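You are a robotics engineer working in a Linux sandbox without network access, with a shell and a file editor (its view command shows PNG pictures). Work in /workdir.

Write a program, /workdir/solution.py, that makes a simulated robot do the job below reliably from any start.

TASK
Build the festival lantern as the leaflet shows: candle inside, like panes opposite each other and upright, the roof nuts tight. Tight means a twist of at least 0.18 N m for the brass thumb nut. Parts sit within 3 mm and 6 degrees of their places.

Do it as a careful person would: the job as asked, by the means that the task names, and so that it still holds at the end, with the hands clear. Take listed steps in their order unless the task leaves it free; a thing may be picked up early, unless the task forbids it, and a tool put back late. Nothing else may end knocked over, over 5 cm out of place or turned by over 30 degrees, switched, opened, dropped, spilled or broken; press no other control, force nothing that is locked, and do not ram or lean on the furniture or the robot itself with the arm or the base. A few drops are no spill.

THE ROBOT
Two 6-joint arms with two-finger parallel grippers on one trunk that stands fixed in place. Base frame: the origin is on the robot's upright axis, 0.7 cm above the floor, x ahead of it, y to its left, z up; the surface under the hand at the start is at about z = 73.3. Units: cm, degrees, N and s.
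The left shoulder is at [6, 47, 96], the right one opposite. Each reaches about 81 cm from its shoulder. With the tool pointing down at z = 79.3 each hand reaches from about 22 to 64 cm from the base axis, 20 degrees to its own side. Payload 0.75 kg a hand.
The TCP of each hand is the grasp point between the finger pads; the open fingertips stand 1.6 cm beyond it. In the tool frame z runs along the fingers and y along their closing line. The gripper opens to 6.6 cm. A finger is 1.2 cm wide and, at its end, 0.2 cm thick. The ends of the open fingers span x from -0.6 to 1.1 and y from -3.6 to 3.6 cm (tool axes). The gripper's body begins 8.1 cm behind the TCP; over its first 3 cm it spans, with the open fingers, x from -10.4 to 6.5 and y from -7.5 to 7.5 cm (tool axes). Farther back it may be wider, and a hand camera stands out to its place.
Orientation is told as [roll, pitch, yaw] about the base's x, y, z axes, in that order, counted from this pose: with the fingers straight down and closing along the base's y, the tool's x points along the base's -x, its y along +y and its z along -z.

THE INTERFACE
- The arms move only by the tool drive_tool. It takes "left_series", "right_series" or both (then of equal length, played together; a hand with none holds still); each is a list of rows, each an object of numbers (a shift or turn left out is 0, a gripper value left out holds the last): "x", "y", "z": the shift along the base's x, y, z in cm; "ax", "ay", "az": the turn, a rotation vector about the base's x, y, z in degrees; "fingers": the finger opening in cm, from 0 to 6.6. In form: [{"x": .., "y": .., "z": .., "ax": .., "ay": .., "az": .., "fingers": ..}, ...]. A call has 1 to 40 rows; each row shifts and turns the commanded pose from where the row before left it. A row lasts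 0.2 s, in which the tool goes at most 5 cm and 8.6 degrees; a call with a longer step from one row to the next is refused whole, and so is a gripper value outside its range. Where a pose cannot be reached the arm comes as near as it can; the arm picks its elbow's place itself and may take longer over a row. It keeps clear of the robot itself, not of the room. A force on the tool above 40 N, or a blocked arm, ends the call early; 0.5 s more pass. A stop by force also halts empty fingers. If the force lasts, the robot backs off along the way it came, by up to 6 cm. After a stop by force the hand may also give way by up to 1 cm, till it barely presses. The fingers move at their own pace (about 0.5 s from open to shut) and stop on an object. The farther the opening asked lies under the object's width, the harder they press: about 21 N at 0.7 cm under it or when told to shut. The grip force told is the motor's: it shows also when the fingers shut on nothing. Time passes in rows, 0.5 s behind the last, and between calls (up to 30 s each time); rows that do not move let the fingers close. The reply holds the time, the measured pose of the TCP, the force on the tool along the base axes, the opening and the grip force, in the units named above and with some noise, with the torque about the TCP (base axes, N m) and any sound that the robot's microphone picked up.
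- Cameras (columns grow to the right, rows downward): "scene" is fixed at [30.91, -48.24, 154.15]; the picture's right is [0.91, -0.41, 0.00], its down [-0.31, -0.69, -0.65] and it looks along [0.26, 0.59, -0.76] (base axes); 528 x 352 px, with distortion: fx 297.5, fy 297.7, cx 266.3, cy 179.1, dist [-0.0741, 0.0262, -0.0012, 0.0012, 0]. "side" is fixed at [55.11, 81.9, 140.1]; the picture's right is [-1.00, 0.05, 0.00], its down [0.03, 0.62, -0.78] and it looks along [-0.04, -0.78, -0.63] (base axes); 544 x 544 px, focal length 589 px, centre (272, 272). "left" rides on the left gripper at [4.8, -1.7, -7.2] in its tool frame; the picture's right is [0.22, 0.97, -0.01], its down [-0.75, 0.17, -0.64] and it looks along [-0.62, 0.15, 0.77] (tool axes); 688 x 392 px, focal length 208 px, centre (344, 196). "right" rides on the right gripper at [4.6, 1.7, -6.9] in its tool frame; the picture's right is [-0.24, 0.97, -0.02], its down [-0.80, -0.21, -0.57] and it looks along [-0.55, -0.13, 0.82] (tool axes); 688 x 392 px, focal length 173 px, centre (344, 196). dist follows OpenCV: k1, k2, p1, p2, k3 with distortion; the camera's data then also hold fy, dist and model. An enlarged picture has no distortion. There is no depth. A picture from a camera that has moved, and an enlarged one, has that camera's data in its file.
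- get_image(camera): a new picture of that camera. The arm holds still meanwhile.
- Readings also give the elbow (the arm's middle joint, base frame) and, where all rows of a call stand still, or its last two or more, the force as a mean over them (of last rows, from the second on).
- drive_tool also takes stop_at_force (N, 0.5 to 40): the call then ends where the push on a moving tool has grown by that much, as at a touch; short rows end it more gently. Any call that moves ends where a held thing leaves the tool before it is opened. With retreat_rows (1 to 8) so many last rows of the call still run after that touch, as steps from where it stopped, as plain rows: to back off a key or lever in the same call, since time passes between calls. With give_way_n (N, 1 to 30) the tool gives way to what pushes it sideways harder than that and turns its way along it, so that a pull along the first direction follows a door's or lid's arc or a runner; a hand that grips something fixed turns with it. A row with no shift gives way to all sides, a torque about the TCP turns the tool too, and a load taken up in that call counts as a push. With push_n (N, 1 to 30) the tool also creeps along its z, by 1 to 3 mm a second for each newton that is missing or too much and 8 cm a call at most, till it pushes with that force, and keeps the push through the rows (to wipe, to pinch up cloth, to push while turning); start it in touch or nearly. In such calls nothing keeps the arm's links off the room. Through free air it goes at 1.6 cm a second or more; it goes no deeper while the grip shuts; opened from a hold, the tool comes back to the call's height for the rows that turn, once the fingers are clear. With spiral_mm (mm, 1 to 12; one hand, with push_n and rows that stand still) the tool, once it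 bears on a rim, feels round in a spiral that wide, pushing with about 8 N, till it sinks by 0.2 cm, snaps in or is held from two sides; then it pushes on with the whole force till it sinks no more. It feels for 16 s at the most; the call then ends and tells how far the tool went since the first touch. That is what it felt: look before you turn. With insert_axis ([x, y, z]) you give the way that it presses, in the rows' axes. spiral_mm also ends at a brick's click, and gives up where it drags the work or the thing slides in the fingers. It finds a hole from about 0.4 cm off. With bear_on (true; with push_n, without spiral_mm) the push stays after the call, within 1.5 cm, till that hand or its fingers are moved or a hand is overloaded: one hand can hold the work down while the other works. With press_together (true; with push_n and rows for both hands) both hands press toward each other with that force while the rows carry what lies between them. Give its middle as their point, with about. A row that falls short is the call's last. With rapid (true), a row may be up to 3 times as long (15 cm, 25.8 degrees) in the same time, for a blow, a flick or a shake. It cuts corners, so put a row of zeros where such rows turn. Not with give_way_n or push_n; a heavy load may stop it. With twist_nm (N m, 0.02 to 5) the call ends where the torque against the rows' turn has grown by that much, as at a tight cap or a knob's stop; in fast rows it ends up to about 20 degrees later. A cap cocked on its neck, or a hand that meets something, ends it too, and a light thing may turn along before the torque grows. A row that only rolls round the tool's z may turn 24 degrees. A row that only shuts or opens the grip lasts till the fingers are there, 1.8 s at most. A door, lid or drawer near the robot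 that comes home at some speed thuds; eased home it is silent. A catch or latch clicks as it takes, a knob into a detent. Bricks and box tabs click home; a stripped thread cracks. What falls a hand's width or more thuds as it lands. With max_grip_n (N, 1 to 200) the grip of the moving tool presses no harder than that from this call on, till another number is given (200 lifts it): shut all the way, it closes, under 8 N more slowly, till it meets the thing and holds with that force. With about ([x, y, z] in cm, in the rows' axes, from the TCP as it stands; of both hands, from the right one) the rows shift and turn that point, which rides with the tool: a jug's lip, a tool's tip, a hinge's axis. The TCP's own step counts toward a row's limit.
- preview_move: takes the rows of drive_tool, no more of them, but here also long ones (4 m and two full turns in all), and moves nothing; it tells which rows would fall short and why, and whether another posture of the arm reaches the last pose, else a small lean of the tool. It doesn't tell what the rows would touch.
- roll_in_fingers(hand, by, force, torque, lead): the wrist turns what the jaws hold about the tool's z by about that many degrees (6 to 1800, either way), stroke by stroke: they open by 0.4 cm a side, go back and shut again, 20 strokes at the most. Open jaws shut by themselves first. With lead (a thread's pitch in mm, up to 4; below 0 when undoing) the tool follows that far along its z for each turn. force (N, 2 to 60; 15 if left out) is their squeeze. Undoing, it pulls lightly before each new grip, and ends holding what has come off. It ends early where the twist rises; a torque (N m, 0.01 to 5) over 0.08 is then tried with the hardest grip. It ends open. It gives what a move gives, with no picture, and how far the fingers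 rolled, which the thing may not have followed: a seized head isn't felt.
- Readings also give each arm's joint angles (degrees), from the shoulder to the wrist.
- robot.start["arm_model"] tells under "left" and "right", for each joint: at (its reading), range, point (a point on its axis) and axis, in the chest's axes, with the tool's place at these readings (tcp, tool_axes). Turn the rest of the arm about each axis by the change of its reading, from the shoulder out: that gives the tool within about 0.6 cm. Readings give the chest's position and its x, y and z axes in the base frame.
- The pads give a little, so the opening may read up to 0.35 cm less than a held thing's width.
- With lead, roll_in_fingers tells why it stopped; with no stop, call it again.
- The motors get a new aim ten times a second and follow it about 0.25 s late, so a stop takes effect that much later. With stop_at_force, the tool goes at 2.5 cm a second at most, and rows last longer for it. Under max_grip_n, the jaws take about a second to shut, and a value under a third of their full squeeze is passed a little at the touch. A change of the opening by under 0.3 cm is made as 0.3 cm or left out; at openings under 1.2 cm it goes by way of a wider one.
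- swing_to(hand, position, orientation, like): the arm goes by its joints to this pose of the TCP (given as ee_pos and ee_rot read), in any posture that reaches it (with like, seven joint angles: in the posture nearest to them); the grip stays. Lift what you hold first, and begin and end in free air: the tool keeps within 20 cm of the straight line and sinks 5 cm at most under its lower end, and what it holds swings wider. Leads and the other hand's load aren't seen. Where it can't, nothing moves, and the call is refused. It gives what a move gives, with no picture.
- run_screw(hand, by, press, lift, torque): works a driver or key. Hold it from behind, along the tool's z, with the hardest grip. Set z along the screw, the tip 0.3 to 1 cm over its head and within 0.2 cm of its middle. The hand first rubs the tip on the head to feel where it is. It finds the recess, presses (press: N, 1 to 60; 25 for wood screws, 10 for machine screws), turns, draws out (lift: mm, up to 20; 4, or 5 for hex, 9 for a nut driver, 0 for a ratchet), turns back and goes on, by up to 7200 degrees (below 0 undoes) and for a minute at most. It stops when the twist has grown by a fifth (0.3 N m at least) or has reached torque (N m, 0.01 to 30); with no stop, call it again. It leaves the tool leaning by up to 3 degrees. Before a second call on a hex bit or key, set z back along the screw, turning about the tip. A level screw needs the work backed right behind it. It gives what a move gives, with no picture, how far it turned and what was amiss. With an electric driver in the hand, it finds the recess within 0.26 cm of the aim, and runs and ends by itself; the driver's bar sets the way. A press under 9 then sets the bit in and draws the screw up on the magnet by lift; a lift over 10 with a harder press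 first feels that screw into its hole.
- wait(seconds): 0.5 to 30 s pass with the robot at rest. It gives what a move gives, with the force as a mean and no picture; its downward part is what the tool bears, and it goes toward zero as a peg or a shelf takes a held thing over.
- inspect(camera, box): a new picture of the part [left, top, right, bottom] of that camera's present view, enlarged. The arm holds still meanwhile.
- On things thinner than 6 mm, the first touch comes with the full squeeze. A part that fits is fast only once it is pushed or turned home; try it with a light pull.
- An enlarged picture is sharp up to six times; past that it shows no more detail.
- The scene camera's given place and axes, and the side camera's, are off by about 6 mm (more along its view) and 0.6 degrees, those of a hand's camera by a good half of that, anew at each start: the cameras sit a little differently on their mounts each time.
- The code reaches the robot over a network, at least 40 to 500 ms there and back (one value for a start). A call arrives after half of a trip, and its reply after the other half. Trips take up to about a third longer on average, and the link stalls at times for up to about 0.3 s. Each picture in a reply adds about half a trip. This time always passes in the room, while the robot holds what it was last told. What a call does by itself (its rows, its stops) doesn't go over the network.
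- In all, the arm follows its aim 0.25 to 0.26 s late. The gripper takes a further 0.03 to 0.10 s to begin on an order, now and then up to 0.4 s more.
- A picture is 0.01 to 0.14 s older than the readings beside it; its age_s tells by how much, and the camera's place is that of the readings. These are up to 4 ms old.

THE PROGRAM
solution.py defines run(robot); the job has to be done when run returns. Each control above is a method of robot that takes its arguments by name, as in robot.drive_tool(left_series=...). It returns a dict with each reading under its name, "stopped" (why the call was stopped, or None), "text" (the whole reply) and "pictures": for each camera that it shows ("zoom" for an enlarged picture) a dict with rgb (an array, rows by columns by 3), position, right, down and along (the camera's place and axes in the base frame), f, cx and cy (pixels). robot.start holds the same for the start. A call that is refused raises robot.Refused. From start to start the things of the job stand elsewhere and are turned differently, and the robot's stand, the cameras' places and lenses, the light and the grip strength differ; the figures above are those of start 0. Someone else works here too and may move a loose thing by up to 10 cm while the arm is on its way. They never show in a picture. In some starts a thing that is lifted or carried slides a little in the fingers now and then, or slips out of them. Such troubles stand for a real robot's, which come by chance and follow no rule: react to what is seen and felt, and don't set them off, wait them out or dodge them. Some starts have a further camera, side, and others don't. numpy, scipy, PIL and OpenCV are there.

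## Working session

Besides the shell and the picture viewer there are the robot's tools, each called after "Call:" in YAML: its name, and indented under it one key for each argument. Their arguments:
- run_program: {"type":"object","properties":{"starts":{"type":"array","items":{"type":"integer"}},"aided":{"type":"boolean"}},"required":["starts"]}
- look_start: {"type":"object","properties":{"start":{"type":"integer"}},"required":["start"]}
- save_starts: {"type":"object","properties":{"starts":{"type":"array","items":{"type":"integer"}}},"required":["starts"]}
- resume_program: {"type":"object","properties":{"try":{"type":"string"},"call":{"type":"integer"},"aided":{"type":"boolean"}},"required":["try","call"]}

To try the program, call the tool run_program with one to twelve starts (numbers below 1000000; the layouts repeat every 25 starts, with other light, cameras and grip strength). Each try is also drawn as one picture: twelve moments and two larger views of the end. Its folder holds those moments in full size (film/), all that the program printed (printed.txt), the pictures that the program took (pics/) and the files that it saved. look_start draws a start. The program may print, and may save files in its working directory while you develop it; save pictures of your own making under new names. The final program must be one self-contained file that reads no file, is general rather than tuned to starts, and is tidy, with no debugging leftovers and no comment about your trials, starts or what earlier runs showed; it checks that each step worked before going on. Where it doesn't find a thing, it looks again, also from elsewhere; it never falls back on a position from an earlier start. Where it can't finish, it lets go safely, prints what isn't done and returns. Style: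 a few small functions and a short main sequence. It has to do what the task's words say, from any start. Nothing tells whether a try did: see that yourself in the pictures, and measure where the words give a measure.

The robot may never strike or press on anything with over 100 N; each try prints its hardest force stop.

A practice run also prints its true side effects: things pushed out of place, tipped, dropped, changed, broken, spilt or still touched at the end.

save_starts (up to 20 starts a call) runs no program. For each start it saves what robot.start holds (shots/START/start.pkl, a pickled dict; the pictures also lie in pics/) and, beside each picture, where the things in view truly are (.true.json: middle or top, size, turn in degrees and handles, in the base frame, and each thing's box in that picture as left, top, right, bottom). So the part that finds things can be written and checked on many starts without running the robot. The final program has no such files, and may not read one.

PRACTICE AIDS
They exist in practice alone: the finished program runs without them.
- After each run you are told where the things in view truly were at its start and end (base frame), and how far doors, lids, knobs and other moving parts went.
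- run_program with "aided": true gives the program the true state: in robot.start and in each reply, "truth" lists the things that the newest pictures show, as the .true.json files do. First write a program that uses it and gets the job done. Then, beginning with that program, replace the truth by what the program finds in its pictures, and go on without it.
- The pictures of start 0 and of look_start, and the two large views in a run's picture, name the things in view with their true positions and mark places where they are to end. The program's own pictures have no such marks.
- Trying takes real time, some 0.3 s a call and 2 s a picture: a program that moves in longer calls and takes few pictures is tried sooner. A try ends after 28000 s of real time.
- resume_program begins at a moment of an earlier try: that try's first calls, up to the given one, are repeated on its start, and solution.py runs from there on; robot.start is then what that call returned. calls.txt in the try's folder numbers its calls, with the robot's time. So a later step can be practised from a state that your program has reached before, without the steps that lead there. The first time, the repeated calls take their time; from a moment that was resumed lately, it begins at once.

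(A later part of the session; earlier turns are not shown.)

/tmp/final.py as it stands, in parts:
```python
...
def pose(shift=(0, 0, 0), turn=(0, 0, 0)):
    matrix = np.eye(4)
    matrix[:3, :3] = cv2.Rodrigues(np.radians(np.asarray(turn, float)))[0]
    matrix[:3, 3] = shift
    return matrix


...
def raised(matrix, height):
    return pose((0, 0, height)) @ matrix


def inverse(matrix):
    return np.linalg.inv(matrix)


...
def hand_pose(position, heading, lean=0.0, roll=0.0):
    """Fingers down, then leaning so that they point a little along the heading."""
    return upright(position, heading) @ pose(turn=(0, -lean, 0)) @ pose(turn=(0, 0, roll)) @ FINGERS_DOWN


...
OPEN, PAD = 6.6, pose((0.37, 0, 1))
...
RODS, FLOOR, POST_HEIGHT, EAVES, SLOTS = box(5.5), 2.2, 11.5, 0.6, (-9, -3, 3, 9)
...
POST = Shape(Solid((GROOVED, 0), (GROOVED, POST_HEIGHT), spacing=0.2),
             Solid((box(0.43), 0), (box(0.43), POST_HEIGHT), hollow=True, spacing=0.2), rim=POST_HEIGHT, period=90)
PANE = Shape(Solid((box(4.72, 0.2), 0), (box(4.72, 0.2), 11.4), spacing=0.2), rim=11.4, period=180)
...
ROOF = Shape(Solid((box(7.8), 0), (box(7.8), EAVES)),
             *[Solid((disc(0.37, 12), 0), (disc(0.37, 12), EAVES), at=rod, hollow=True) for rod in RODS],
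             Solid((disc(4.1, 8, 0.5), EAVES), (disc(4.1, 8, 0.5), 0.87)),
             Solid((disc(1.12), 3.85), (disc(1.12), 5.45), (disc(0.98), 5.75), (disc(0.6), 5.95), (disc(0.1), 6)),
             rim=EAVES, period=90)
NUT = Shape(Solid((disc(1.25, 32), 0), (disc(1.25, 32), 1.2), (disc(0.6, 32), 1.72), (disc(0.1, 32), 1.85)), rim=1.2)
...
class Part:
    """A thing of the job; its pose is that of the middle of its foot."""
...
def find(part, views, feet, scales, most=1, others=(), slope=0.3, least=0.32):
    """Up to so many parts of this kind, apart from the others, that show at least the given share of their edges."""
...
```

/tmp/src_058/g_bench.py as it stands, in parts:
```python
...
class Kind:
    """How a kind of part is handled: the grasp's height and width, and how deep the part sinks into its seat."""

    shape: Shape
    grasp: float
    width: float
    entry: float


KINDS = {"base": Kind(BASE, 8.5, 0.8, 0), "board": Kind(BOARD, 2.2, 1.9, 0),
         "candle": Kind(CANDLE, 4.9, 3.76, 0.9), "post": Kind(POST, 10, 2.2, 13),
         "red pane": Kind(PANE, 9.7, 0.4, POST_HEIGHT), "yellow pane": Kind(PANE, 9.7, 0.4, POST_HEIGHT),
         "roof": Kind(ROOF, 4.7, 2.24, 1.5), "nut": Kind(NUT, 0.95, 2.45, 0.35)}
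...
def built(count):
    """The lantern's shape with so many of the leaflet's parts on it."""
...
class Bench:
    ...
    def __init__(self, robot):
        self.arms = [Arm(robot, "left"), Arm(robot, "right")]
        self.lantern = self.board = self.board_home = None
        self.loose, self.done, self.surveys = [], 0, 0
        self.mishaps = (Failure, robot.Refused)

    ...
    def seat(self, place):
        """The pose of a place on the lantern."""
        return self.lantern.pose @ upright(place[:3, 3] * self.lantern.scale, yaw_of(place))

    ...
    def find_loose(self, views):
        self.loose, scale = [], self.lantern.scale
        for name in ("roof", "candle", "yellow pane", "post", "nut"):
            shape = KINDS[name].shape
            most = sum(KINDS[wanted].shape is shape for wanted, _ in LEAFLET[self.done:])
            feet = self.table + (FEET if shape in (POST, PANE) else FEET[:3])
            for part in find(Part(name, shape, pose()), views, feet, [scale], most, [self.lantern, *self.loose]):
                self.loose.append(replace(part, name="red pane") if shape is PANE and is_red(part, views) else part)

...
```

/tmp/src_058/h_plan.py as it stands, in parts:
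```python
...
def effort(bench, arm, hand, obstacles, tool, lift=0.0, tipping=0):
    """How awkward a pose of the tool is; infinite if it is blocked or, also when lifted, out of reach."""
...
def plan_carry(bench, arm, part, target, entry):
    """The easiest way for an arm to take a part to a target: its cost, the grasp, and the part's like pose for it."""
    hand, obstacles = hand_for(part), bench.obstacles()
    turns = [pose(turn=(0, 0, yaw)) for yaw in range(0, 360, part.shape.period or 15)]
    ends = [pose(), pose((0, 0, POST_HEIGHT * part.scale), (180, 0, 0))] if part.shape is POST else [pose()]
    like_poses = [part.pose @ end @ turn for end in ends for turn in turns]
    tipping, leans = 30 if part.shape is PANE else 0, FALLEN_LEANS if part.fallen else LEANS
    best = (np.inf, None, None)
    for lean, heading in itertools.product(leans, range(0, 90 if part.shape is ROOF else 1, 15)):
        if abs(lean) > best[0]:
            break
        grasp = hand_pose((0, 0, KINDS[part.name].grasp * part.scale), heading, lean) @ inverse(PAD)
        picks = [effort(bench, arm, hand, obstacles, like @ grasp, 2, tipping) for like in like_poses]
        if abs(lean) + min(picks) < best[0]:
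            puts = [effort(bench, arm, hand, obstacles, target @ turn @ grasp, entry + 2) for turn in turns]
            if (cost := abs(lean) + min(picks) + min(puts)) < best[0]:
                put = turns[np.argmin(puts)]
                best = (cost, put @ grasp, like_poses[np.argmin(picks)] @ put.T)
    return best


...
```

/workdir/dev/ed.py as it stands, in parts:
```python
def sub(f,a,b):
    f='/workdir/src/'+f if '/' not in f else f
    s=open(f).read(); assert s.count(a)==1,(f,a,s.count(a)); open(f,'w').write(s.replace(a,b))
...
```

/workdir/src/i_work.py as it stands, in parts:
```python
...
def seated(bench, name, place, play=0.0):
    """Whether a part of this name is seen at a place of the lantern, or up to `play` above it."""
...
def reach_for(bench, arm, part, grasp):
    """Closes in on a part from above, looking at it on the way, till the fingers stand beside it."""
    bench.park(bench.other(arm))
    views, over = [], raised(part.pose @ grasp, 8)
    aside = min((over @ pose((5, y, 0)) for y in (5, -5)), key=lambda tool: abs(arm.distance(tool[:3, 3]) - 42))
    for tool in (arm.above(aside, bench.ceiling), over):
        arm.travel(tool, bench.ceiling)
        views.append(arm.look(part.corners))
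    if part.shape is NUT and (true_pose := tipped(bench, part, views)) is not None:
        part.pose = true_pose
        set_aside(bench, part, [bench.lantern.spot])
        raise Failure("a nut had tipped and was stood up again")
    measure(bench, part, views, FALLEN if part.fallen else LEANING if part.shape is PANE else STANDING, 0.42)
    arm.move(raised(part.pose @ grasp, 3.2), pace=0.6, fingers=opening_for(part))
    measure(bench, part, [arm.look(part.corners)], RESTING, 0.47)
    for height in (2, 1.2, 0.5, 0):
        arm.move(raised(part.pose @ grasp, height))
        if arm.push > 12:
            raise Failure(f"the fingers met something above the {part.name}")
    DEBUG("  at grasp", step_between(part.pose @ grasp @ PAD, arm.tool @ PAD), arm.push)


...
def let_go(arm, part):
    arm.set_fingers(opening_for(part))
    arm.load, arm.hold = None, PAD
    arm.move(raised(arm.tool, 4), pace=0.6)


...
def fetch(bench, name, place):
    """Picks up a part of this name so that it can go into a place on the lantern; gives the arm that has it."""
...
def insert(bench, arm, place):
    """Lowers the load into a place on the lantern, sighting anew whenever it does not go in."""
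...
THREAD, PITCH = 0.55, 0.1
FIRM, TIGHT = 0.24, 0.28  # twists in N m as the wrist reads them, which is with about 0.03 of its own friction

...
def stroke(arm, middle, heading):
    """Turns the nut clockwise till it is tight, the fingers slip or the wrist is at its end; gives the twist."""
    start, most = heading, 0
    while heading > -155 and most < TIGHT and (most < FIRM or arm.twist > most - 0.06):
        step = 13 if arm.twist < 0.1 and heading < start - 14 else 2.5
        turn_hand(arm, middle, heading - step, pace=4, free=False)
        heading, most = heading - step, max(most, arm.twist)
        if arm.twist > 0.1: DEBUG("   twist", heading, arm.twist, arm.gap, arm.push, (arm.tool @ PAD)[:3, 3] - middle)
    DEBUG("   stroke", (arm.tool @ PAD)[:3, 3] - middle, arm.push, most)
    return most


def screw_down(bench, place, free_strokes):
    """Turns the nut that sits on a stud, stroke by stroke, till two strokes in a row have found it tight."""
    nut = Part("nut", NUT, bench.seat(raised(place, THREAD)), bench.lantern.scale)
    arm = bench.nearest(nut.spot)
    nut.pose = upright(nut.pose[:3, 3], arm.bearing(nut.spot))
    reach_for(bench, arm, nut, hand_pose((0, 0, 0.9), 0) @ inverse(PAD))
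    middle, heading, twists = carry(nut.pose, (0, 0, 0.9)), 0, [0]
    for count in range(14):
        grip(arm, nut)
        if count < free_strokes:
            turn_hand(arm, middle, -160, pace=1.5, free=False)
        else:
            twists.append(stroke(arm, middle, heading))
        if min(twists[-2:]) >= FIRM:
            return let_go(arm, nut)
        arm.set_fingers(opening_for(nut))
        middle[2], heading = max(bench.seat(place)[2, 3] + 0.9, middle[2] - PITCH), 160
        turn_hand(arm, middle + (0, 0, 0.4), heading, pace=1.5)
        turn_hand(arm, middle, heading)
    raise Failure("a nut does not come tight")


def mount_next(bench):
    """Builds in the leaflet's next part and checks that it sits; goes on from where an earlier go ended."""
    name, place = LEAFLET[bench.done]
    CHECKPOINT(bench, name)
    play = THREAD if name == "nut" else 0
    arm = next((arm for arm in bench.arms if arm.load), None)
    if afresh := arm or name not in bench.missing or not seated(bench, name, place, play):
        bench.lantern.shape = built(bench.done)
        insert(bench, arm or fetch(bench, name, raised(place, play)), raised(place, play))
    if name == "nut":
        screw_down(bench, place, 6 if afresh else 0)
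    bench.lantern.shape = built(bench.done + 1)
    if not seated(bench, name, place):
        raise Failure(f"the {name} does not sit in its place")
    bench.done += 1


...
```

```bash
cd /workdir && cat dev/resume.py dev/tplan.py dev/debug.py dev/final.py dev/build.sh; ls runs | tail -5; ls runs/058*
```

```text
# usage: resume.py RUN STEP [count]  -> builds solution.py that goes on from that checkpoint
import sys,pickle,zlib,base64,os,numpy as np
r,k=sys.argv[1],int(sys.argv[2]);count=int(sys.argv[3]) if len(sys.argv)>3 else 99
c=pickle.load(open(f'/workdir/runs/{r}/check.pkl','rb'))[k];c.setdefault('done',k)
for a in c['arms']: a['lens']=dict(a['lens'],rgb=a['lens']['rgb']*0);a['reply']={x:y for x,y in a['reply'].items() if x!='pictures'}
for p in c['parts']: p.pop('shape')
c['clutter']=np.float16(c['clutter'])
call=[l.split()[0] for l in open(f'/workdir/runs/{r}/calls.txt') if l[0].isdigit() and abs(float(l.split()[1])-c['t'])<.35][0]
open('/tmp/preset.py','w').write('''
import zlib,base64
_C=pickle.loads(zlib.decompress(base64.b64decode(%r)))
def _run(robot):
    b=Bench.__new__(Bench);b.arms=[]
    for s in _C['arms']:
        a=Arm.__new__(Arm);a.__dict__.update(s);a.chain=Chain.__new__(Chain);a.chain.__dict__.update(s['chain']);a.load=None;a.robot=robot;b.arms.append(a)
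    P=[Part(**p,shape=BOARD if p['name']=='board' else KINDS[p['name']].shape) for p in _C['parts']]
    b.lantern,b.board,*b.loose=P;b.table,b.clutter,b.done,b.surveys,b.mishaps=_C['table'],np.float32(_C['clutter']),_C['done'],1,(Failure,robot.Refused)
    b.lantern.shape=built(b.done);b.board_home=_C.get("home")
    if 'experiment' in globals(): return experiment(robot,b)
    for _ in LEAFLET[b.done:][:%d]:
        if %r: persist(b,mount_next)
        else: mount_next(b)
    tidy_up(b)
'''%(base64.b64encode(zlib.compress(pickle.dumps(c))),count,'P' in os.environ))
os.system('/workdir/dev/build.sh /tmp/preset.py '+os.environ.get('EXP',''));print('try',r,'call',call)
exec(open('/workdir/dev/load.py').read())
import time
class Fake:
    Refused=KeyError
    def __init__(s,st): s.start=st
    def swing_to(s,**k): return s.start
def fake_bench(s):
    b=Bench(Fake(pickle.load(open(f'/workdir/shots/{s}/start.pkl','rb'))));T=truth(s);k=T['base'][0]['size'][0]/15.6
    b.lantern=Part('base',BASE,tp(T['base'][0]),k);b.table=b.lantern.pose[2,3];b.clutter=np.zeros(MAP_CELLS)
    for n,m in(('candle','candle'),('post','post'),('red','red pane'),('yellow','yellow pane'),('roof','roof'),('nut','nut')):
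        for t in T.get(n,[]):
            if all(length(p.spot-t['centre'][:2])>1 for p in b.loose): b.loose.append(Part(m,KINDS[m].shape,tp(t),k))
    pa=[p for p in b.loose if p.shape is PANE];yw=np.median([wrapped(yaw_of(p.pose)+90,180)-90 for p in pa]);far=max(pa,key=lambda p:p.spot[0])
    b.board=Part('board',BOARD,upright((*far.spot,b.table),yw)@pose((-4.5*k,-8.8*k,0)),k)
    return b
if __name__=='__main__':
  for s in map(int,sys.argv[1:]):
    out=[];t0=time.time()
    def DEBUG(*a):
        if a[0]=='plan': out.append('%s%s:%d/%d'%(a[1][:2],a[2][0].upper(),a[7]+.5,a[5]))
        if a[0]=='board': out.append('BOARD %s lean%.0f %s'%(a[1][:2].round(1),a[2],a[3].round()))
        if a[0]=='drag': out.append('drag %.0f %s lean%.0f ->%s turn %.0f nuts%d room %.1f walls%d stand %.1f'%(a[1],a[2][0],a[4],a[7].round(1),wrapped(a[8]-a[6]),a[9],a[10],a[11],a[12]))
    try:
        b=fake_bench(s)
        def aside(p,ko):
            out.append('[aside');a,p,t,g=choose(b,[(a,p,free_spots(b,a,p,ko)[0]) for a in b.arms]);p.pose=t;out.append(str(p.spot)+']')
        arm,g,way,bl=plan_drag(b)
        for n in bl: aside(n,[a[:2,3] for a in way])
        b.lantern.pose=way[-1]
        def slide(b,arm,part,grasp,way):
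            for p in b.loose:
                if p.shape is PANE: p.pose=way[-1]@inverse(way[0])@p.pose
            part.pose=way[-1]
        def pick_up(b,arm,part,g):
            if part.shape is PANE: out.append('c%.0f'%length(cant(arm.eased(raised(part.pose@g,1)),part.pose@g)))
            b.loose.remove(part)
        def set_aside(b,p,ko): aside(p,ko)
        b.take_stock=lambda:0
        for name,place in LEAFLET:
            if any(p.name==name for p in b.loose): fetch(b,name,raised(place,THREAD*(name=='nut')))
            b.done+=1;b.lantern.shape=built(b.done)
        if b.board_home is not None: move_board(b,b.board_home)
    except Failure as e: out.append('FAIL '+str(e))
    print(s,' '.join(out),'%.0fs'%(time.time()-t0))


import pickle, time, os, traceback
np.set_printoptions(suppress=True, precision=2, linewidth=200)
_LOG, _VIEWS, _FITS, _CHECK, _SHAPES = [], [], [], [], {}
def DEBUG(*a):
    _LOG.append(' '.join(('%.2f' % x if isinstance(x, float) else str(x)) for x in a))
_print = print
def print(*a):
    DEBUG('PRINT', *a); _print(*a)
def TRACE(arm, rows, options):
    r = arm.reply
    extra = [l for l in r['text'].split('\n') if not l.startswith(('time', 'left', 'right', 'chest', 'stops so'))]
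    _LOG.append('    %s t%.1f %s n%d %s lag%s gap %.2f %.0fN F%s %s %s %s' % ('!' if extra or r['stopped'] else '.', r['time'], arm.side[0], len(rows), arm.tool[:3, 3], arm.order - arm.sag - arm.angles, arm.gap, r[arm.side + '_finger_force'], r[arm.side + '_ft_force'], 'T%.2f' % arm.twist, 'STOPPED ' + r['stopped'] if r['stopped'] else '', extra or ''))
_vi = View.__init__
def _v(self, arm, picture):
    _vi(self, arm, picture); self.n = len(_VIEWS); _LOG.append('    . view %d %s f=%.0f' % (self.n, arm.side, self.focal))
    _VIEWS.append(dict(arm=arm.side, gap=self.gap, rgb=cv2.imencode('.png', self.rgb)[1], focal=self.focal, centre=self.centre, angles=self.angles, size=self.size, n=self.n, camera=self.camera)); _ARMS[arm.side] = arm
View.__init__ = _v
_ARMS = {}
def arm_state(a):
    return copy.deepcopy({k: v for k, v in a.__dict__.items() if k not in ('robot', 'chain', 'load')} | dict(chain=a.chain.__dict__))
def dump(**more):
    open('debug.txt', 'w').write('\n'.join(_LOG) + '\n')
    pickle.dump(dict(fits=_FITS, arms={h: arm_state(a) for h, a in _ARMS.items()}, views=_VIEWS, **more), open('dump.pkl', 'wb'))
    pickle.dump(_CHECK, open('check.pkl', 'wb'))
_fit = fit
def _pd(p): return dict(p.__dict__, shape=p.shape.__dict__)
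def fit(part, views, spread, others=(), *a, **k):
    new, score = _fit(part, views, spread, others, *a, **k)
    for v in views: _VIEWS[v.n]['camera'] = v.camera
    _FITS.append((_pd(part), [v.n for v in views], spread, [_pd(o) for o in others if o is not part], _pd(new), score))
    _LOG.append('    . fit %d' % (len(_FITS) - 1))
    return new, score
def CHECKPOINT(bench, name):
    t = max(a.reply['time'] for a in bench.arms); DEBUG('== step', len(_CHECK), name, 't', t, 'real', int(time.time() - _T0))
    _CHECK.append(dict(t=t, arms=[arm_state(a) for a in bench.arms], parts=[_pd(p) for p in bench.parts], table=getattr(bench, 'table', 0), clutter=getattr(bench, 'clutter', 0), done=bench.done, home=bench.board_home))
_run = run
def run(robot):
    global _T0
    _T0 = time.time()
    try: _run(robot)
    except Exception: print(traceback.format_exc()[-900:])
    finally: DEBUG('real', int(time.time() - _T0)); dump()
import glob,re,ast,subprocess,sys
text=''.join(open(f).read() for f in sorted(glob.glob('/workdir/src/*.py')))
lines=[l for l in text.split('\n') if not re.search(r'\b(DEBUG|TRACE|CHECKPOINT)\(',l)]
text='\n'.join(lines)
text=re.sub(r'def tilt_of\(matrix\):\n.*\n\n\n','',text)
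out=sys.argv[1] if len(sys.argv)>1 else '/workdir/solution.py'
open(out,'w').write(text);ast.parse(text)
for i,l in enumerate(text.split('\n')):
    if len(l)>120: print('long',i+1,len(l),l[:80])
names=re.findall(r'(?:def|class) (\w+)',text)+re.findall(r'\b([A-Z][A-Z_]{2,})\b',text)
for n in sorted(set(names)):
    if len(re.findall(r'\b'+n+r'\b',text))<2: print('unused',n)
print(len(text.split('\n')),'lines')
#!/bin/bash
cd /workdir; cat src/*.py dev/debug.py "$@" > solution.py && python3 -m py_compile solution.py && echo built
058_start83
058_start86
058_start87
058_start89
058_start95
runs/058_start75:
calls.txt
check.pkl
debug.txt
dump.pkl
film
film.png
pics
printed.txt
solution.py

runs/058_start76:
calls.txt
check.pkl
debug.txt
dump.pkl
film
film.png
pics
printed.txt
solution.py

runs/058_start77:
calls.txt
check.pkl
debug.txt
dump.pkl
film
film.png
pics
printed.txt
solution.py

runs/058_start78:
calls.txt
check.pkl
debug.txt
dump.pkl
film
film.png
pics
printed.txt
solution.py

runs/058_start79:
calls.txt
check.pkl
debug.txt
dump.pkl
film
film.png
pics
printed.txt
solution.py

runs/058_start80:
calls.txt
check.pkl
debug.txt
dump.pkl
film
film.png
pics
printed.txt
solution.py

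runs/058_start82:
calls.txt
check.pkl
debug.txt
dump.pkl
film
film.png
pics
printed.txt
solution.py

runs/058_start83:
calls.txt
check.pkl
debug.txt
dump.pkl
film
film.png
pics
printed.txt
solution.py

runs/058_start86:
calls.txt
check.pkl
debug.txt
dump.pkl
film
film.png
pics
printed.txt
solution.py

runs/058_start87:
calls.txt
check.pkl
debug.txt
dump.pkl
film
film.png
pics
printed.txt
solution.py

runs/058_start89:
calls.txt
check.pkl
debug.txt
dump.pkl
film
film.png
pics
printed.txt
solution.py

runs/058_start95:
calls.txt
check.pkl
debug.txt
dump.pkl
film
film.png
pics
printed.txt
solution.py
```

```bash
cd /workdir && grep -E "PRINT|== step|stroke|grip nut" runs/058_start78/debug.txt | cut -c1-130 | sed -n 10,110p
```

```text
== step 7 yellow pane t 991.80 real 1186
== step 8 yellow pane t 1093.00 real 1300
== step 9 roof t 1196.60 real 1413
== step 10 nut t 1276.50 real 1481
  grip nut 2.20 2.27
  grip nut 2.20 2.27
  grip nut 2.20 2.27
  grip nut 2.20 2.27
  grip nut 2.20 2.27
  grip nut 2.23 2.27
  grip nut 2.17 2.27
  grip nut 2.20 2.27
  grip nut 2.20 2.27
   stroke [ 0.02  0.05 -0.06] 0.20 0.09
  grip nut 2.17 2.27
   stroke [ 0.06 -0.03 -0.03] -3.90 0.07
  grip nut 2.17 2.27
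PRINT Mishap: the left arm was stopped: stopped in row 4 (left hand): the held thing left the tool; the commanded pose is now the 
== step 11 nut t 1989.80 real 2636
PRINT Mishap: the nut is not where it was.
== step 12 nut t 2137.70 real 2741
PRINT Mishap: the nut is not where it was.
== step 13 nut t 2411.30 real 2935
  grip nut 2.17 2.27
   stroke [-0.13 -0.2  -0.01] -3.30 0.25
  grip nut 2.20 2.27
PRINT Mishap: the left arm was stopped: stopped in row 4 (left hand): the held thing left the tool; the commanded pose is now the 
== step 14 nut t 2616.60 real 3114
  grip nut 2.20 2.27
  grip nut 2.20 2.27
PRINT Mishap: the nut does not go in.
== step 15 nut t 3058.00 real 3836
PRINT Mishap: the nut does not go in.
PRINT Not built in: nut, nut, nut, nut
```

```bash
cd /workdir && grep -E "PRINT|== step|grip |seen|plan " runs/058_start95/debug.txt | cut -c1-170 | sed -n 1,80p
```

```text
  grip base 0.78 0.80
== step 0 candle t 271.80 real 385
plan candle right [ 64.47 -39.53] cost 2.31 lean 0.00 [  8.67  66.61  30.18  -3.19  85.94 -16.39] [66.23 60.17 39.16 -3.42 83.45 26.05]
  grip candle 3.64 3.77
  grip candle 3.64 3.77
  seen [-0.18 -0.3   1.68 -1.24  0.62 -0.13]
== step 1 post t 354.80 real 461
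plan post left [59.83 38.83] cost 3.33 lean 0.00 [-7.36 47.22 56.38 -3.12 76.48  0.09] [-63.96  44.24  59.35  -2.9   76.31  68.45]
  grip post 2.11 2.21
  grip post 2.11 2.21
  seen [ 0.06 -0.07 14.53 -0.55  0.06 -0.66]
== step 2 post t 465.60 real 581
plan post left [55.56 40.56] cost 1.52 lean 0.00 [-6.08 37.43 74.47 -3.25 68.23 13.64] [-51.8   38.98  68.88  -3.12  72.1   -9.33]
  grip post 2.13 2.21
  grip post 2.13 2.21
  seen [-0.06 -0.14 14.28 -0.82  0.18 -2.17]
== step 3 post t 574.30 real 707
plan post left [48.58 40.08] cost 1.94 lean 0.00 [ -7.48  25.41  95.75  -3.07  58.99 -29.29] [-53.75  19.8  102.11  -3.03  58.08 -11.26]
  grip post 2.13 2.21
  grip post 2.13 2.21
  seen [-0.03  0.08 13.97  0.14  0.08 -0.81]
== step 4 post t 677.20 real 822
plan post left [67.02 37.53] cost 19.46 lean 15.00 [-11.18  59.29  34.19   8.43  77.06 -53.2 ] [-71.18  17.63 107.11   7.01  42.26 -35.41]
  grip post 2.13 2.21
  grip post 2.13 2.21
  seen [-0.05 -0.33 14.23 -1.15  0.44  0.11]
== step 5 red pane t 800.80 real 966
plan red pane left [52.93 26.4 ] cost 7.46 lean 0.00 [-22.87  36.66  76.44  -2.74  64.8   78.64] [-52.73  29.16  87.01  -3.02  63.94 -10.28]
  grip red pane 0.31 0.40
PRINT Mishap: the left arm was stopped: stopped in row 8 (left hand): the held thing left the tool; the commanded pose is now the measured one.
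== step 6 red pane t 1110.70 real 1205
plan red pane left [46.56 27.15] cost 4.00 lean 0.00 [-24.98  28.47  92.73  -3.04  58.62  75.04] [-52.69  29.15  87.09  -3.01  63.79 -10.27]
  grip red pane 0.29 0.40
  seen [-1.17  0.35 11.08  1.3   7.33 -2.78]
  seen [-0.26  0.67 12.62  3.36  1.2   0.09]
  seen [-0.15  0.64 12.45  2.91  1.07 -1.17]
  seen [ 0.03 -0.25 12.67 -0.03 -0.52  0.77]
  seen [ 0.01  0.63 12.76  2.26  1.18 -1.21]
  seen [-0.15 -0.14 12.79 -0.19  0.05 -0.27]
  seen [ 0.2  -0.03 12.51  0.58 -0.37  1.42]
  seen [-0.32  0.6  12.64  1.63  1.82 -1.37]
PRINT Mishap: the red pane does not go in.
PRINT Mishap: the left arm was stopped: stopped in row 17 (left hand): the held thing left the tool; the commanded pose is now the measured one.
== step 7 red pane t 1625.80 real 1673
PRINT Mishap: no red pane is to be seen.
== step 8 red pane t 1925.10 real 1898
PRINT Mishap: no red pane is to be seen.
== step 9 red pane t 2222.40 real 2130
PRINT Mishap: no red pane is to be seen.
PRINT Not built in: red pane, red pane, yellow pane, yellow pane, roof, nut, nut, nut, nut
```

```bash
cd /workdir && cat dev/slips.py; for b in 049 052 058; do python3 dev/slips.py $b; done 2>&1 | cut -c1-220 | head -70
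```

```text
import sys,re,glob
for f in sorted(sum((glob.glob(f'/workdir/runs/{r}*/debug.txt') for r in sys.argv[1:]),[])):
    L=open(f).read().split('\n');tr=[]
    for l in L:
        w=l.split()
        if l.startswith('plan'): name=w[1]
        if re.match(r'    [.!] t\d',l):
            tr.append(l)
            if 'left the tool' in l:
                g=lambda l:'%s z%s g%s %s'%(l.split()[1],re.search(r'\[.*? ([\d.]+) *\] lag',l).group(1),*re.search(r'gap (\S+) (\S+)',l).groups())
                print(f.split('/')[3],name,' | '.join(g(x) for x in tr[-3:]),re.search(r'row \d+',l).group(0),w[3],'THUD'*('thud' in l))
049_start51 roof t1243.1 z79.67 g2.42 32N | t1244.0 z79.67 g2.42 34N | t1246.0 z86.8 g0.00 25N row 7 n14 
049_start56 post t1619.7 z106.41 g2.20 33N | t1625.8 z105.96 g2.20 33N | t1628.4 z108.76 g0.00 19N row 7 n17 THUD
052_start60 roof t1205.7 z80.03 g2.40 28N | t1206.5 z80.04 g2.40 27N | t1210.3 z96.91 g0.00 17N row 14 n14 THUD
052_start60 roof t1356.4 z80.58 g2.40 27N | t1357.2 z80.58 g2.40 27N | t1359.8 z89.46 g0.00 21N row 8 n14 
052_start60 nut t1979.8 z77.17 g2.48 27N | t1980.6 z77.22 g2.48 27N | t1982.5 z79.88 g0.00 22N row 4 n16 
052_start62 nut t2875.6 z78.36 g2.26 33N | t2876.6 z78.36 g2.26 33N | t2878.8 z87. g0.00 20N row 7 n15 
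052_start67 nut t2678.9 z77.54 g2.50 33N | t2679.8 z77.55 g2.50 33N | t2682.0 z86.51 g0.00 26N row 8 n16 
058_start78 nut t1732.5 z90.78 g2.20 20N | t1734.0 z90.96 g2.20 21N | t1735.4 z91.41 g0.00 14N row 4 n4 
058_start78 nut t2489.0 z90.07 g2.17 21N | t2490.5 z90.12 g2.09 21N | t2492.0 z90.22 g0.00 12N row 4 n4 
058_start89 candle t352.3 z81.67 g3.94 31N | t353.2 z81.67 g3.94 31N | t355.2 z87.21 g0.00 24N row 6 n14 
058_start89 nut t1754.9 z78.49 g2.54 31N | t1755.8 z78.49 g2.54 31N | t1758.2 z84.38 g0.00 22N row 6 n17 
058_start95 red t836.2 z86.99 g0.34 7N | t837.2 z87.27 g0.31 24N | t840.3 z98.29 g0.00 19N row 8 n12 
058_start95 red t1352.2 z99.35 g0.31 24N | t1354.3 z104.3 g0.31 24N | t1359.0 z105.35 g0.00 19N row 17 n19 THUD
```

```bash
cd /workdir && awk '/== step 10/,/== step 11/' runs/058_start78/debug.txt | grep -E "twist|stroke|PRINT" | cut -c1-120 | tail -45; awk '/== step 13/,/== step 14/' runs/058_start78/debug.txt | grep -E "twist|stroke|PRINT" | cut -c1-120 | head -60
```

```text
   stroke [ 0.02  0.05 -0.06] 0.20 0.09
   stroke [ 0.06 -0.03 -0.03] -3.90 0.07
   twist 41.00 0.12 2.17 0.30 [-0.02 -0.07  0.25]
   twist 38.50 0.14 2.17 -3.20 [-0.02 -0.1   0.22]
   twist 36.00 0.18 2.17 -5.30 [-0.05 -0.05  0.28]
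   twist 33.50 0.18 2.17 -5.00 [-0.08 -0.02  0.3 ]
   twist 31.00 0.18 2.17 -5.40 [-0.1   0.01  0.33]
   twist 28.50 0.22 2.17 -4.60 [-0.13  0.    0.36]
   twist 26.00 0.19 2.20 -4.90 [-0.18  0.03  0.41]
   twist 23.50 0.17 2.20 -4.90 [-0.19  0.05  0.41]
   twist 21.00 0.14 2.20 -4.50 [-0.2   0.07  0.43]
   twist 18.50 0.11 2.23 -3.80 [-0.16 -0.09  0.47]
   twist 3.00 0.13 2.17 -6.40 [-0.07  0.09  0.47]
   twist 0.50 0.16 2.17 -4.20 [-0.15 -0.02  0.59]
   twist -2.00 0.22 2.17 -3.80 [-0.08 -0.15  0.58]
   twist -4.50 0.21 2.17 -4.90 [-0.13 -0.15  0.68]
   twist -7.00 0.14 2.20 -2.60 [-0.1  -0.26  0.68]
   twist -9.50 0.13 2.20 -2.50 [-0.06 -0.22  0.64]
   twist -12.00 0.13 2.20 -3.10 [-0.04 -0.18  0.69]
   twist -17.00 0.12 2.20 -3.50 [-0.09 -0.33  0.84]
PRINT Mishap: the left arm was stopped: stopped in row 4 (left hand): the held thing left the tool; the commanded pose i
   twist -2.50 0.18 2.20 -3.00 [-0.02  0.06 -0.18]
   twist -5.00 0.25 2.20 -5.40 [-0.12 -0.23 -0.  ]
   twist -7.50 0.13 2.20 -3.30 [-0.13 -0.2  -0.01]
   stroke [-0.13 -0.2  -0.01] -3.30 0.25
   twist 152.50 0.11 2.15 0.50 [-0.03  0.03 -0.02]
   twist 150.00 0.17 2.15 -0.50 [ 0.02  0.03 -0.03]
   twist 147.50 0.20 2.15 -0.30 [ 0.02  0.04 -0.03]
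   twist 145.00 0.17 2.17 -0.30 [0.02 0.07 0.  ]
   twist 142.50 0.21 2.17 -0.10 [0.04 0.11 0.  ]
   twist 140.00 0.19 2.20 -0.20 [ 0.1   0.15 -0.04]
   twist 137.50 0.12 2.17 0.50 [ 0.15  0.12 -0.02]
PRINT Mishap: the left arm was stopped: stopped in row 4 (left hand): the held thing left the tool; the commanded pose i
```

```bash
cd /workdir && cat /tmp/sl.py; cat /tmp/tw.py; python3 /tmp/sl.py 2>&1 | cut -c1-200 | tail -50
```

```text
import glob,re
for f in sorted(glob.glob('/workdir/runs/04[789]_*/debug.txt')+glob.glob('/workdir/runs/052_*/debug.txt')):
    L=[l for l in open(f) if re.match(r'\s+(measure|seen)',l) or 'left the tool' in l and 'PRINT' in l]
    out=[]
    for i,l in enumerate(L):
        if 'PRINT' in l: out.append('SLIP')
        elif 'seen' in l:
            m=re.search(r'measure (.*?) [\d.]+ \[(.*?)\]',L[i-1]);v=list(map(float,m[2].split()))
            out.append(m[1][0]+('%.1f'%v[2] if abs(v[2])>0.3 else '')+('/%.0f'%max(abs(v[3]),abs(v[4])) if max(abs(v[3]),abs(v[4]))>3 else ''))
    print(f.split('/')[3][:3]+f.split('/')[3][9:],' '.join(out))
import glob,re,numpy as np
for f in sorted(glob.glob('/workdir/runs/04[89]_*/debug.txt')+glob.glob('/workdir/runs/05[28]_*/debug.txt')):
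    T=open(f).read();sc=re.search(r'^stock ([\d.]+)',T,re.M)[1];out=[];tw=[];N={};free={'l':[],'r':[]}
    for l in T.split('\n'):
        m=re.match(r'\s+[.!] t\S+ (\w) n(\d+).*gap (\S+) (\d+)N.* T(\S+)',l)
        if m:
            last=m
            if m[2]=='4' and 2<float(m[3])<2.7 and int(m[4])>15: tw.append(float(m[5]))
            else: tw=[]
        if l.startswith('   stroke'):
            N[last[1]]=last[4]
            if tw and max(tw)>0.17:
                n=sum(t>0.1 for t in tw);out.append('%s%d'%(last[1],max(tw)*100+.5)+('(%d)'%n if n>5 else ''))
            elif tw: free[last[1]]+=tw
    if out: print(f.split('/')[3][:3]+f.split('/')[3][9:],sc,'/'.join(N.values()),'free',['%.3f'%np.mean(v) for v in free.values() if v],' '.join(out))
04717 y r-0.5 n SLIP n n-0.4 n
04825 c p p p p p r r y y r n n n n
04828 c p p p p p p r r y0.4 y r n n n
04836 SLIP c p p p p p p p p p p r r y y y y y y y y y-0.6 y-0.7 r n n n n
04838 c-0.5 p p p p p p p r r y y SLIP r n n n n
04839 c p p p p p p p p p p p p p p p p p p p p p p p p p p p p p p p p p p p p p p p p p p
04840 c p0.4 p p p p r r y y r n n n n-0.3
04843 c p p p p p p p-1.9 p r r r y-0.5 y-2.9/5 y1.1 SLIP r n n n n
04845 c p-0.4 p p p p p p p p r r y y y/9 r SLIP n n SLIP n n
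04846 SLIP c p p SLIP p p-1.2 p p-0.4/3 p0.9/14 p/7 p p p p p p p p p p p p p p p p p p p p p p p p p p p p p
04849 c p p p p p p p p p p
04951 c p p p p r r-0.9 y y-1.0 SLIP r n n n n
04952 c p p p p r r r r y y y r n n n n
04953 c p p p p r r y0.6 y0.5 r n n n n
04954 c p p p0.4 p0.4 r0.4 r y y r r n n n n
04955 c p p p p p r r y y r n n n n
04956 c p-0.3 p p p p p p p p0.3 p p p p p p p p p p p p p p p p p p p p p p p/3 p-0.5 p p p p p p p
04957 c0.3 p p p p r r y y r n n n n
04958 c p p p p r r y y r n n n n
04961 c p-0.6 p p p r r y y0.3 r n n n n
04964 c p p p p r r y y r n n n n
04971 c p p p p r r-0.4 y-0.5 y r n n n n
04974 c p-1.5 p p p r r r y y/3 y y r n n n n
05259 c p p p p r r y y r n n n n
05260 c p p p p r r r y y SLIP SLIP r-0.3 n SLIP n n n
05262 c p p p p r r0.3 y0.4 y0.4 r n n n SLIP
05263 c p p p p r r y y r n n n n
05265 c p-1.3 p p p p r r y y-0.4 r n n n n
05266 c p p p p r r y y y r n n n n
05267 c p p p p r r y-0.3 y r n n n SLIP n
05268 c p p p p r r y y r n n n n
05269 c p p p p r r y0.3 y r n n n n
05272 c p p p0.3 p0.3 r r0.4 y y r n n n n
05273 c p p p p r0.3 r y y r n n n n
05281 c p p p p r r y y r n n n n
```

```bash
cd /workdir && cat > /tmp/e1.py <<'EOF'
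exec(open('/workdir/dev/ed.py').read())
sub('g_bench.py','''    """How a kind of part is handled: the grasp's height and width, and how deep the part sinks into its seat."""

    shape: Shape
    grasp: float
    width: float
    entry: float
''','''    """How a kind of part is handled: the grasp's height and width, and how deep the part sinks into its seat.

    Where there is room, a tall part is gripped `deeper`, so that it can slide in the fingers without falling out.
    """

    shape: Shape
    grasp: float
    width: float
    entry: float
    deeper: float = 0.0
''')
sub('g_bench.py','''"post": Kind(POST, 10, 2.2, 13),
         "red pane": Kind(PANE, 9.7, 0.4, POST_HEIGHT), "yellow pane": Kind(PANE, 9.7, 0.4, POST_HEIGHT),''','''"post": Kind(POST, 10, 2.2, 13, 1.3),
         "red pane": Kind(PANE, 9.7, 0.4, POST_HEIGHT, 2), "yellow pane": Kind(PANE, 9.7, 0.4, POST_HEIGHT, 2),''')
sub('g_bench.py','self.loose, self.done, self.surveys = [], 0, 0','self.loose, self.inserted, self.done, self.surveys = [], 0, 0, 0')
sub('h_plan.py','''    best = (np.inf, None, None)
    for lean, heading in itertools.product(leans, range(0, 90 if part.shape is ROOF else 1, 15)):
        if abs(lean) > best[0]:
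            break
        grasp = hand_pose((0, 0, KINDS[part.name].grasp * part.scale), heading, lean) @ inverse(PAD)
        picks = [effort(bench, arm, hand, obstacles, like @ grasp, 2, tipping) for like in like_poses]
        if abs(lean) + min(picks) < best[0]:
            puts = [effort(bench, arm, hand, obstacles, target @ turn @ grasp, entry + 2) for turn in turns]
            if (cost := abs(lean) + min(picks) + min(puts)) < best[0]:
''','''    kind, headings, best = KINDS[part.name], range(0, 90 if part.shape is ROOF else 1, 15), (np.inf, None, None)
    for deeper, lean, heading in itertools.product(sorted({kind.deeper, 0})[::-1], leans, headings):
        if (least := abs(lean) + 22 * (deeper < kind.deeper)) > best[0]:
            continue
        grasp = hand_pose((0, 0, kind.grasp * part.scale - deeper), heading, lean) @ inverse(PAD)
        picks = [effort(bench, arm, hand, obstacles, like @ grasp, 2, tipping) for like in like_poses]
        if least + min(picks) < best[0]:
            puts = [effort(bench, arm, hand, obstacles, target @ turn @ grasp, entry + 2) for turn in turns]
            if (cost := least + min(picks) + min(puts)) < best[0]:
''')
sub('i_work.py','''    views, over = [], raised(part.pose @ grasp, 8)
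''','''    deeper = KINDS[part.name].grasp * part.scale - (grasp @ PAD)[2, 3]
    views, over = [], raised(part.pose @ grasp, 8 + deeper)
''')
sub('i_work.py','''raised(part.pose @ grasp, 3.2), pace''','''raised(part.pose @ grasp, 3.2 + deeper), pace''')
sub('i_work.py','''    for height in (2, 1.2, 0.5, 0):''','''    for height in (2 + deeper, 1.2 + deeper, 0.5 + deeper / 2, 0):''')
sub('i_work.py','''raised(arm.tool, 4), pace''','''raised(arm.tool, 4 + KINDS[part.name].deeper), pace''')
sub('i_work.py','''FIRM, TIGHT = 0.24, 0.28  # twists in N m as the wrist reads them, which is with about 0.03 of its own friction''',
'''SNUG, FIRM, TIGHT = 0.2, 0.24, 0.28  # twists in N m as the wrist reads them, with about 0.03 of its own friction''')
sub('i_work.py','''    start, most = heading, 0
    while heading > -155 and most < TIGHT and (most < FIRM or arm.twist > most - 0.06):''','''    start, most, strained = heading, 0, 0
    while heading > -155 and most < TIGHT and strained < 7 and (most < 0.17 or arm.twist > most - 0.06):''')
sub('i_work.py','''        heading, most = heading - step, max(most, arm.twist)''','''        heading, most, strained = heading - step, max(most, arm.twist), strained + (arm.twist > 0.11)''')
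sub('i_work.py','''    """Turns the nut that sits on a stud, stroke by stroke, till two strokes in a row have found it tight."""''',
'''    """Turns the nut on a stud till two strokes in a row find it firm or, if the fingers slip before, four snug."""''')
sub('i_work.py','''0, [0]
    for count in range(14):''','''0, [0] * 4
    for count in range(16):''')
sub('i_work.py','''        if min(twists[-2:]) >= FIRM:''','''        if min(twists[-2:]) >= FIRM or sorted(twists)[-4] > SNUG:''')
sub('i_work.py','''    if afresh := arm or name not in bench.missing or not seated(bench, name, place, play):
        bench.lantern.shape = built(bench.done)
        insert(bench, arm or fetch(bench, name, raised(place, play)), raised(place, play))
''','''    may_be_in = not arm and (bench.inserted > bench.done or name in bench.missing)
    if afresh := not (may_be_in and seated(bench, name, place, play)):
        bench.lantern.shape, bench.inserted = built(bench.done), bench.done
        insert(bench, arm or fetch(bench, name, raised(place, play)), raised(place, play))
        bench.inserted += 1
''')
EOF
python3 /tmp/e1.py; sed -i 's/b.lantern.shape=built(b.done);/b.lantern.shape=built(b.done);b.inserted=b.done;/' dev/resume.py
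python3 /tmp/tw.py | cut -c1-200 | tail -40; grep -h "^find nut" runs/05[28]_*/debug.txt runs/049_*/debug.txt | awk '{print $NF}' | sort | uniq -c | awk '$2>0.29{printf "%s:%s ",$2,$1}'
```

```text
04828 0.92 33 free ['0.033'] l28(8) l32 l32(6) l27 l32(7) l30
04836 1.06 24/23 free ['0.035', '0.032'] r36(8) r30 l32 l30 l32 l34 r27 r27
04838 0.93 24/25 free [] l26(14) l28 l30 l28 l34(8) l27 r27(6) r28(6)
04840 0.96 32/32 free ['0.041', '0.039'] r32(8) r28 r19(10) r28 r34 l33(11) l32 l31(6) l31
04843 0.95 33/33 free ['0.036', '0.034'] l33(9) l29 l38(8) l30 l32(6) l32 r24 r26
04845 1.00 20/20 free [] r29(11) r26(8) l33 l28 l24(24) l30(10) l26 l27(8) l26(15)
04951 1.05 33/33 free [] r31 r31 l30 l31 l30 l32(8) l33 l26
04952 0.93 33/33 free ['0.031', '0.038'] l27(8) l26 l35 l24 l31 l28 r28 r24(6)
04953 0.93 33/34 free ['0.031', '0.034'] l24(7) l28(6) l30 l25 l33(9) l28 r28 r35(6)
04954 0.96 31/31 free ['0.029', '0.036'] r28 r28 l35(7) l27 l30(8) l33(7) l30(6) l39
04955 1.03 32/33 free [] l32(7) l26 l30(7) l29(6) l26(6) l31 r28 r31
04957 1.01 26/26 free ['0.029', '0.044'] l30(6) l30 l33(7) l29 l31 l30 r31 r29
04958 1.07 22/22 free ['0.046', '0.036'] l33 l32 l34(7) l28 l33 l29(6) r35(6) r33
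04961 1.06 25/25 free ['0.036', '0.044'] r34 r30 l28 l27 l31(7) l30 r30 r32(6)
04964 1.07 25/25 free ['0.042', '0.046'] l28 l28 l33 l37 l35 l32 r34 r28
04971 1.00 33/33 free ['0.031', '0.036'] l30 l28 l37 l33 l26 l31 r36 r31
04974 0.96 26/26 free ['0.039', '0.038'] l28 l28 l32(9) l24 l30(10) l31 r28 r31(6)
05259 1.05 29/30 free [] l32 l30 l29 l24 l27 l35 r33 r25
05260 1.04 27/27 free ['0.039', '0.054'] r29(6) r29 l35 l34 l34(7) l29(6) l30 l32
05262 0.96 31 free ['0.033'] l31(8) l31 l28 l31(8) l28 l30(7)
05263 0.92 28/28 free [] l28(10) l29 l26 l31 l26(13) l30 r25(8) r27(6)
05265 0.96 33/33 free ['0.034', '0.038'] r29 r28 r30 r31(6) l34 l28 l32(6) l34
05266 0.97 33/33 free [] l30(6) l30 l33 l30 l29(7) l33 r28 r33
05267 1.06 33/33 free [] r28 r29 l29 l28 l36(7) l31 r28 r35
05268 0.95 26/26 free ['0.039', '0.033'] l28(12) l28 l31(11) l37 l32(7) l36 r32(7) r32
05269 0.94 20/20 free ['0.041', '0.031'] l25(7) l27 l26 l24 l25(8) l30 r29 r28
05272 1.00 22 free [] l30(12) l27(7) l29 l28 l25(7) l26(9)
05273 1.00 33/32 free ['0.034', '0.036'] l30(7) l32 l30 l25 l31 l27 r31(6) r30
05281 1.05 33/33 free [] r31 r32 l31(6) l31 l29 l29 l35 l29
05875 0.99 34/32 free ['0.036', '0.038'] l26(6) l31 l24 l33 l30 l28 r34 r31
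05876 1.05 26/26 free [] r28 r28 l35 l28 l31(6) l30 l28(6) l29
05877 0.94 34/34 free ['0.030', '0.023'] l29(7) l28 l28 l30 l28 l31(7) r32 r33
05878 0.93 21 free ['0.030'] l25
05879 0.96 33/34 free ['0.031', '0.040'] r32(7) r32 l33 l31 l28 l34 l28
05880 1.03 33/32 free [] l30 l29 l33(8) l30 l30 l30 r28 r29
05882 1.00 31/31 free ['0.034', '0.040'] l33 l31 l26 l34 l35 l35 r29 r33
05883 1.07 25/25 free ['0.041', '0.034'] l30 l25 l30(8) l30 l25(6) l25(6) r38 r25
05886 1.06 33/32 free ['0.040', '0.036'] r29(8) r28(8) l25 l30 l29(7) l34 r31(6) r30
05887 0.96 30/30 free ['0.034', '0.034'] l28 l31 l32 l32 l34 l30 r30 r32
05889 1.07 30/31 free ['0.040', '0.039'] l29(6) l33 l32(7) l30 l34(7) l29 r36(8) r31
0.30:24 0.31:16 0.32:13 0.33:9 0.34:5 0.35:3 0.36:1 0.37:1 0.38:1 0.40:1 0.41:5 0.42:2 0.43:4 0.44:11 0.45:9 0.46:15 0.47:19 0.48:17 0.49:17 0.50:16 0.51:12 0.52:30 0.53:15 0.54:24 0.55:13 0.56:9 0.57:10 0.58:9 0.59:6 0.60:5 0.61:1 0.62:3 0.63:2 0.64:1 0.65:1 0.66:1 0.67:1 
```

```bash
cd /workdir && python3 - <<'EOF'
exec(open('/workdir/dev/ed.py').read())
sub('i_work.py','strained < 7','strained < 8')
sub('g_bench.py','''            for part in find(Part(name, shape, pose()), views, feet, [scale], most, [self.lantern, *self.loose]):''',
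'''            for part in find(Part(name, shape, pose()), views, feet, [scale], most, [self.lantern, *self.loose],
                             least=0.385 if shape is NUT else 0.32):''')
EOF
grep -n "STOPPED" runs/058_start87/debug.txt | cut -c1-100; n=$(grep -n "STOPPED" runs/058_start87/debug.txt | head -1 | cut -d: -f1); sed -n $((n-22)),$((n+2))p runs/058_start87/debug.txt | cut -c1-190; grep "plan nut" runs/058_start87/debug.txt | cut -c1-200
```

```text
1244:    ! t1399.2 r n4 [36.91  2.56 90.18] lag[ 0.15 -0.73  0.1   0.16 -0.01  0.06] gap 2.24 30N F[
    . fit 196
    . fit 197
  measure nut 0.80 [-0.13 -0.03 -0.13 -0.04 -0.15  0.  ] [36.11  2.18 89.24]
  seen [-0.16 -0.18  1.22  0.51 -0.42 -0.07]
    . t1384.2 r n5 [36.42  2.89 90.7 ] lag[ 0.11 -0.78 -0.53  0.14  0.08  0.18] gap 2.24 30N F[2.0, 2.0, -2.4] T0.03  
   down 1.10 [-0.1  -0.23  0.58] -2.40
    . t1385.8 r n4 [36.68  3.28 91.45] lag[ 0.04 -0.96  1.17  0.11 -0.65  0.19] gap 2.24 30N F[-2.2, -1.9, -2.4] T0.01  
   down 0.80 [0.19 0.21 1.31] -2.40
    . t1387.6 r n5 [36.53  3.06 90.38] lag[ 0.04 -0.76 -0.05  0.11  0.25 -0.1 ] gap 2.24 30N F[5.0, 7.8, -0.1] T0.00  
   down 0.50 [ 0.02 -0.03  0.26] -0.10
    . t1389.3 r n5 [36.53  3.09 90.37] lag[ 0.03  1.31 -1.4   0.08  0.8  -0.33] gap 2.24 30N F[-4.3, -7.7, -1.4] T-0.01  
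   down 0.20 [ 0.01 -0.02  0.25] -1.40
    . t1390.9 r n4 [36.58  3.14 90.4 ] lag[ 0.04  1.08 -0.31  0.04  0.02 -0.3 ] gap 2.24 30N F[-4.2, -7.9, 1.8] T0.03  
   down -0.10 [0.06 0.03 0.28] 1.80
    . t1392.6 r n5 [36.59  3.14 90.39] lag[ 0.1   1.22  0.66 -0.06 -0.4  -0.27] gap 2.24 30N F[-2.7, -6.3, 6.8] T-0.01  
   down -0.40 [0.07 0.03 0.27] 6.80
    . t1394.6 r n6 [36.8   2.78 91.1 ] lag[-0.12 -0.51 -0.94 -0.11  0.78 -0.37] gap 2.24 30N F[-0.3, 0.6, -2.7] T0.00  
   down 1.10 [0.01 0.09 0.98] -2.70
    . t1396.2 r n4 [36.72  2.48 90.52] lag[ 0.01  0.51 -0.53 -0.    0.13 -0.02] gap 2.24 30N F[-3.4, -6.2, -1.8] T0.01  
   down 0.80 [-0.08 -0.23  0.41] -1.80
    . t1397.8 r n4 [36.87  2.75 90.65] lag[ 0.08 -0.59  0.23  0.05 -0.24  0.17] gap 2.24 30N F[0.4, -0.6, -1.8] T0.00  
   down 0.50 [0.08 0.06 0.53] -1.80
    ! t1399.2 r n4 [36.91  2.56 90.18] lag[ 0.15 -0.73  0.1   0.16 -0.01  0.06] gap 2.24 30N F[5.0, 6.8, 5.6] T0.00 STOPPED stopped in row 4 (right hand): the force on the tool passed its li
PRINT Mishap: the right arm was stopped: stopped in row 4 (right hand): the force on the tool passed its limit at 40 N (the readings are from after the stop); the commanded pose is now the m
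    . t1401.2 l n1 [13.12 20.44 99.61] lag[ 0.    0.7  -0.49  0.21  0.08 -0.04] gap 6.56 0N F[-0.3, -0.9, 0.4] T0.02  
plan nut right [39.64 -1.22] cost 0.66 lean 0.00 [53.29 59.24 51.03  0.96 70.05 -8.13] [ 39.18  22.99 125.2    0.96  32.14  -7.27]
plan nut right [ 45.6  -17.98] cost 1.20 lean 0.00 [35.58 44.27 81.71  0.97 54.34  4.12] [57.88 54.58 32.7   0.96 92.89 24.91]
plan nut right [ 31. -26.] cost 20.65 lean 15.00 [ 39.98  30.41 112.47  -0.72  52.4   -5.26] [  68.29   54.07   35.16   -5.11   77.32 -157.69]
plan nut right [ 52.49 -12.82] cost 0.67 lean 0.00 [35.78 62.62 44.52  0.96 73.17  4.33] [72.69 45.98 48.87  0.82 85.49 -3.88]
plan nut right [ 44.72 -22.83] cost 5.19 lean 0.00 [31.3  39.3  92.15  0.96 48.87 -0.19] [63.7  30.52 76.49  0.85 73.32  3.26]
```

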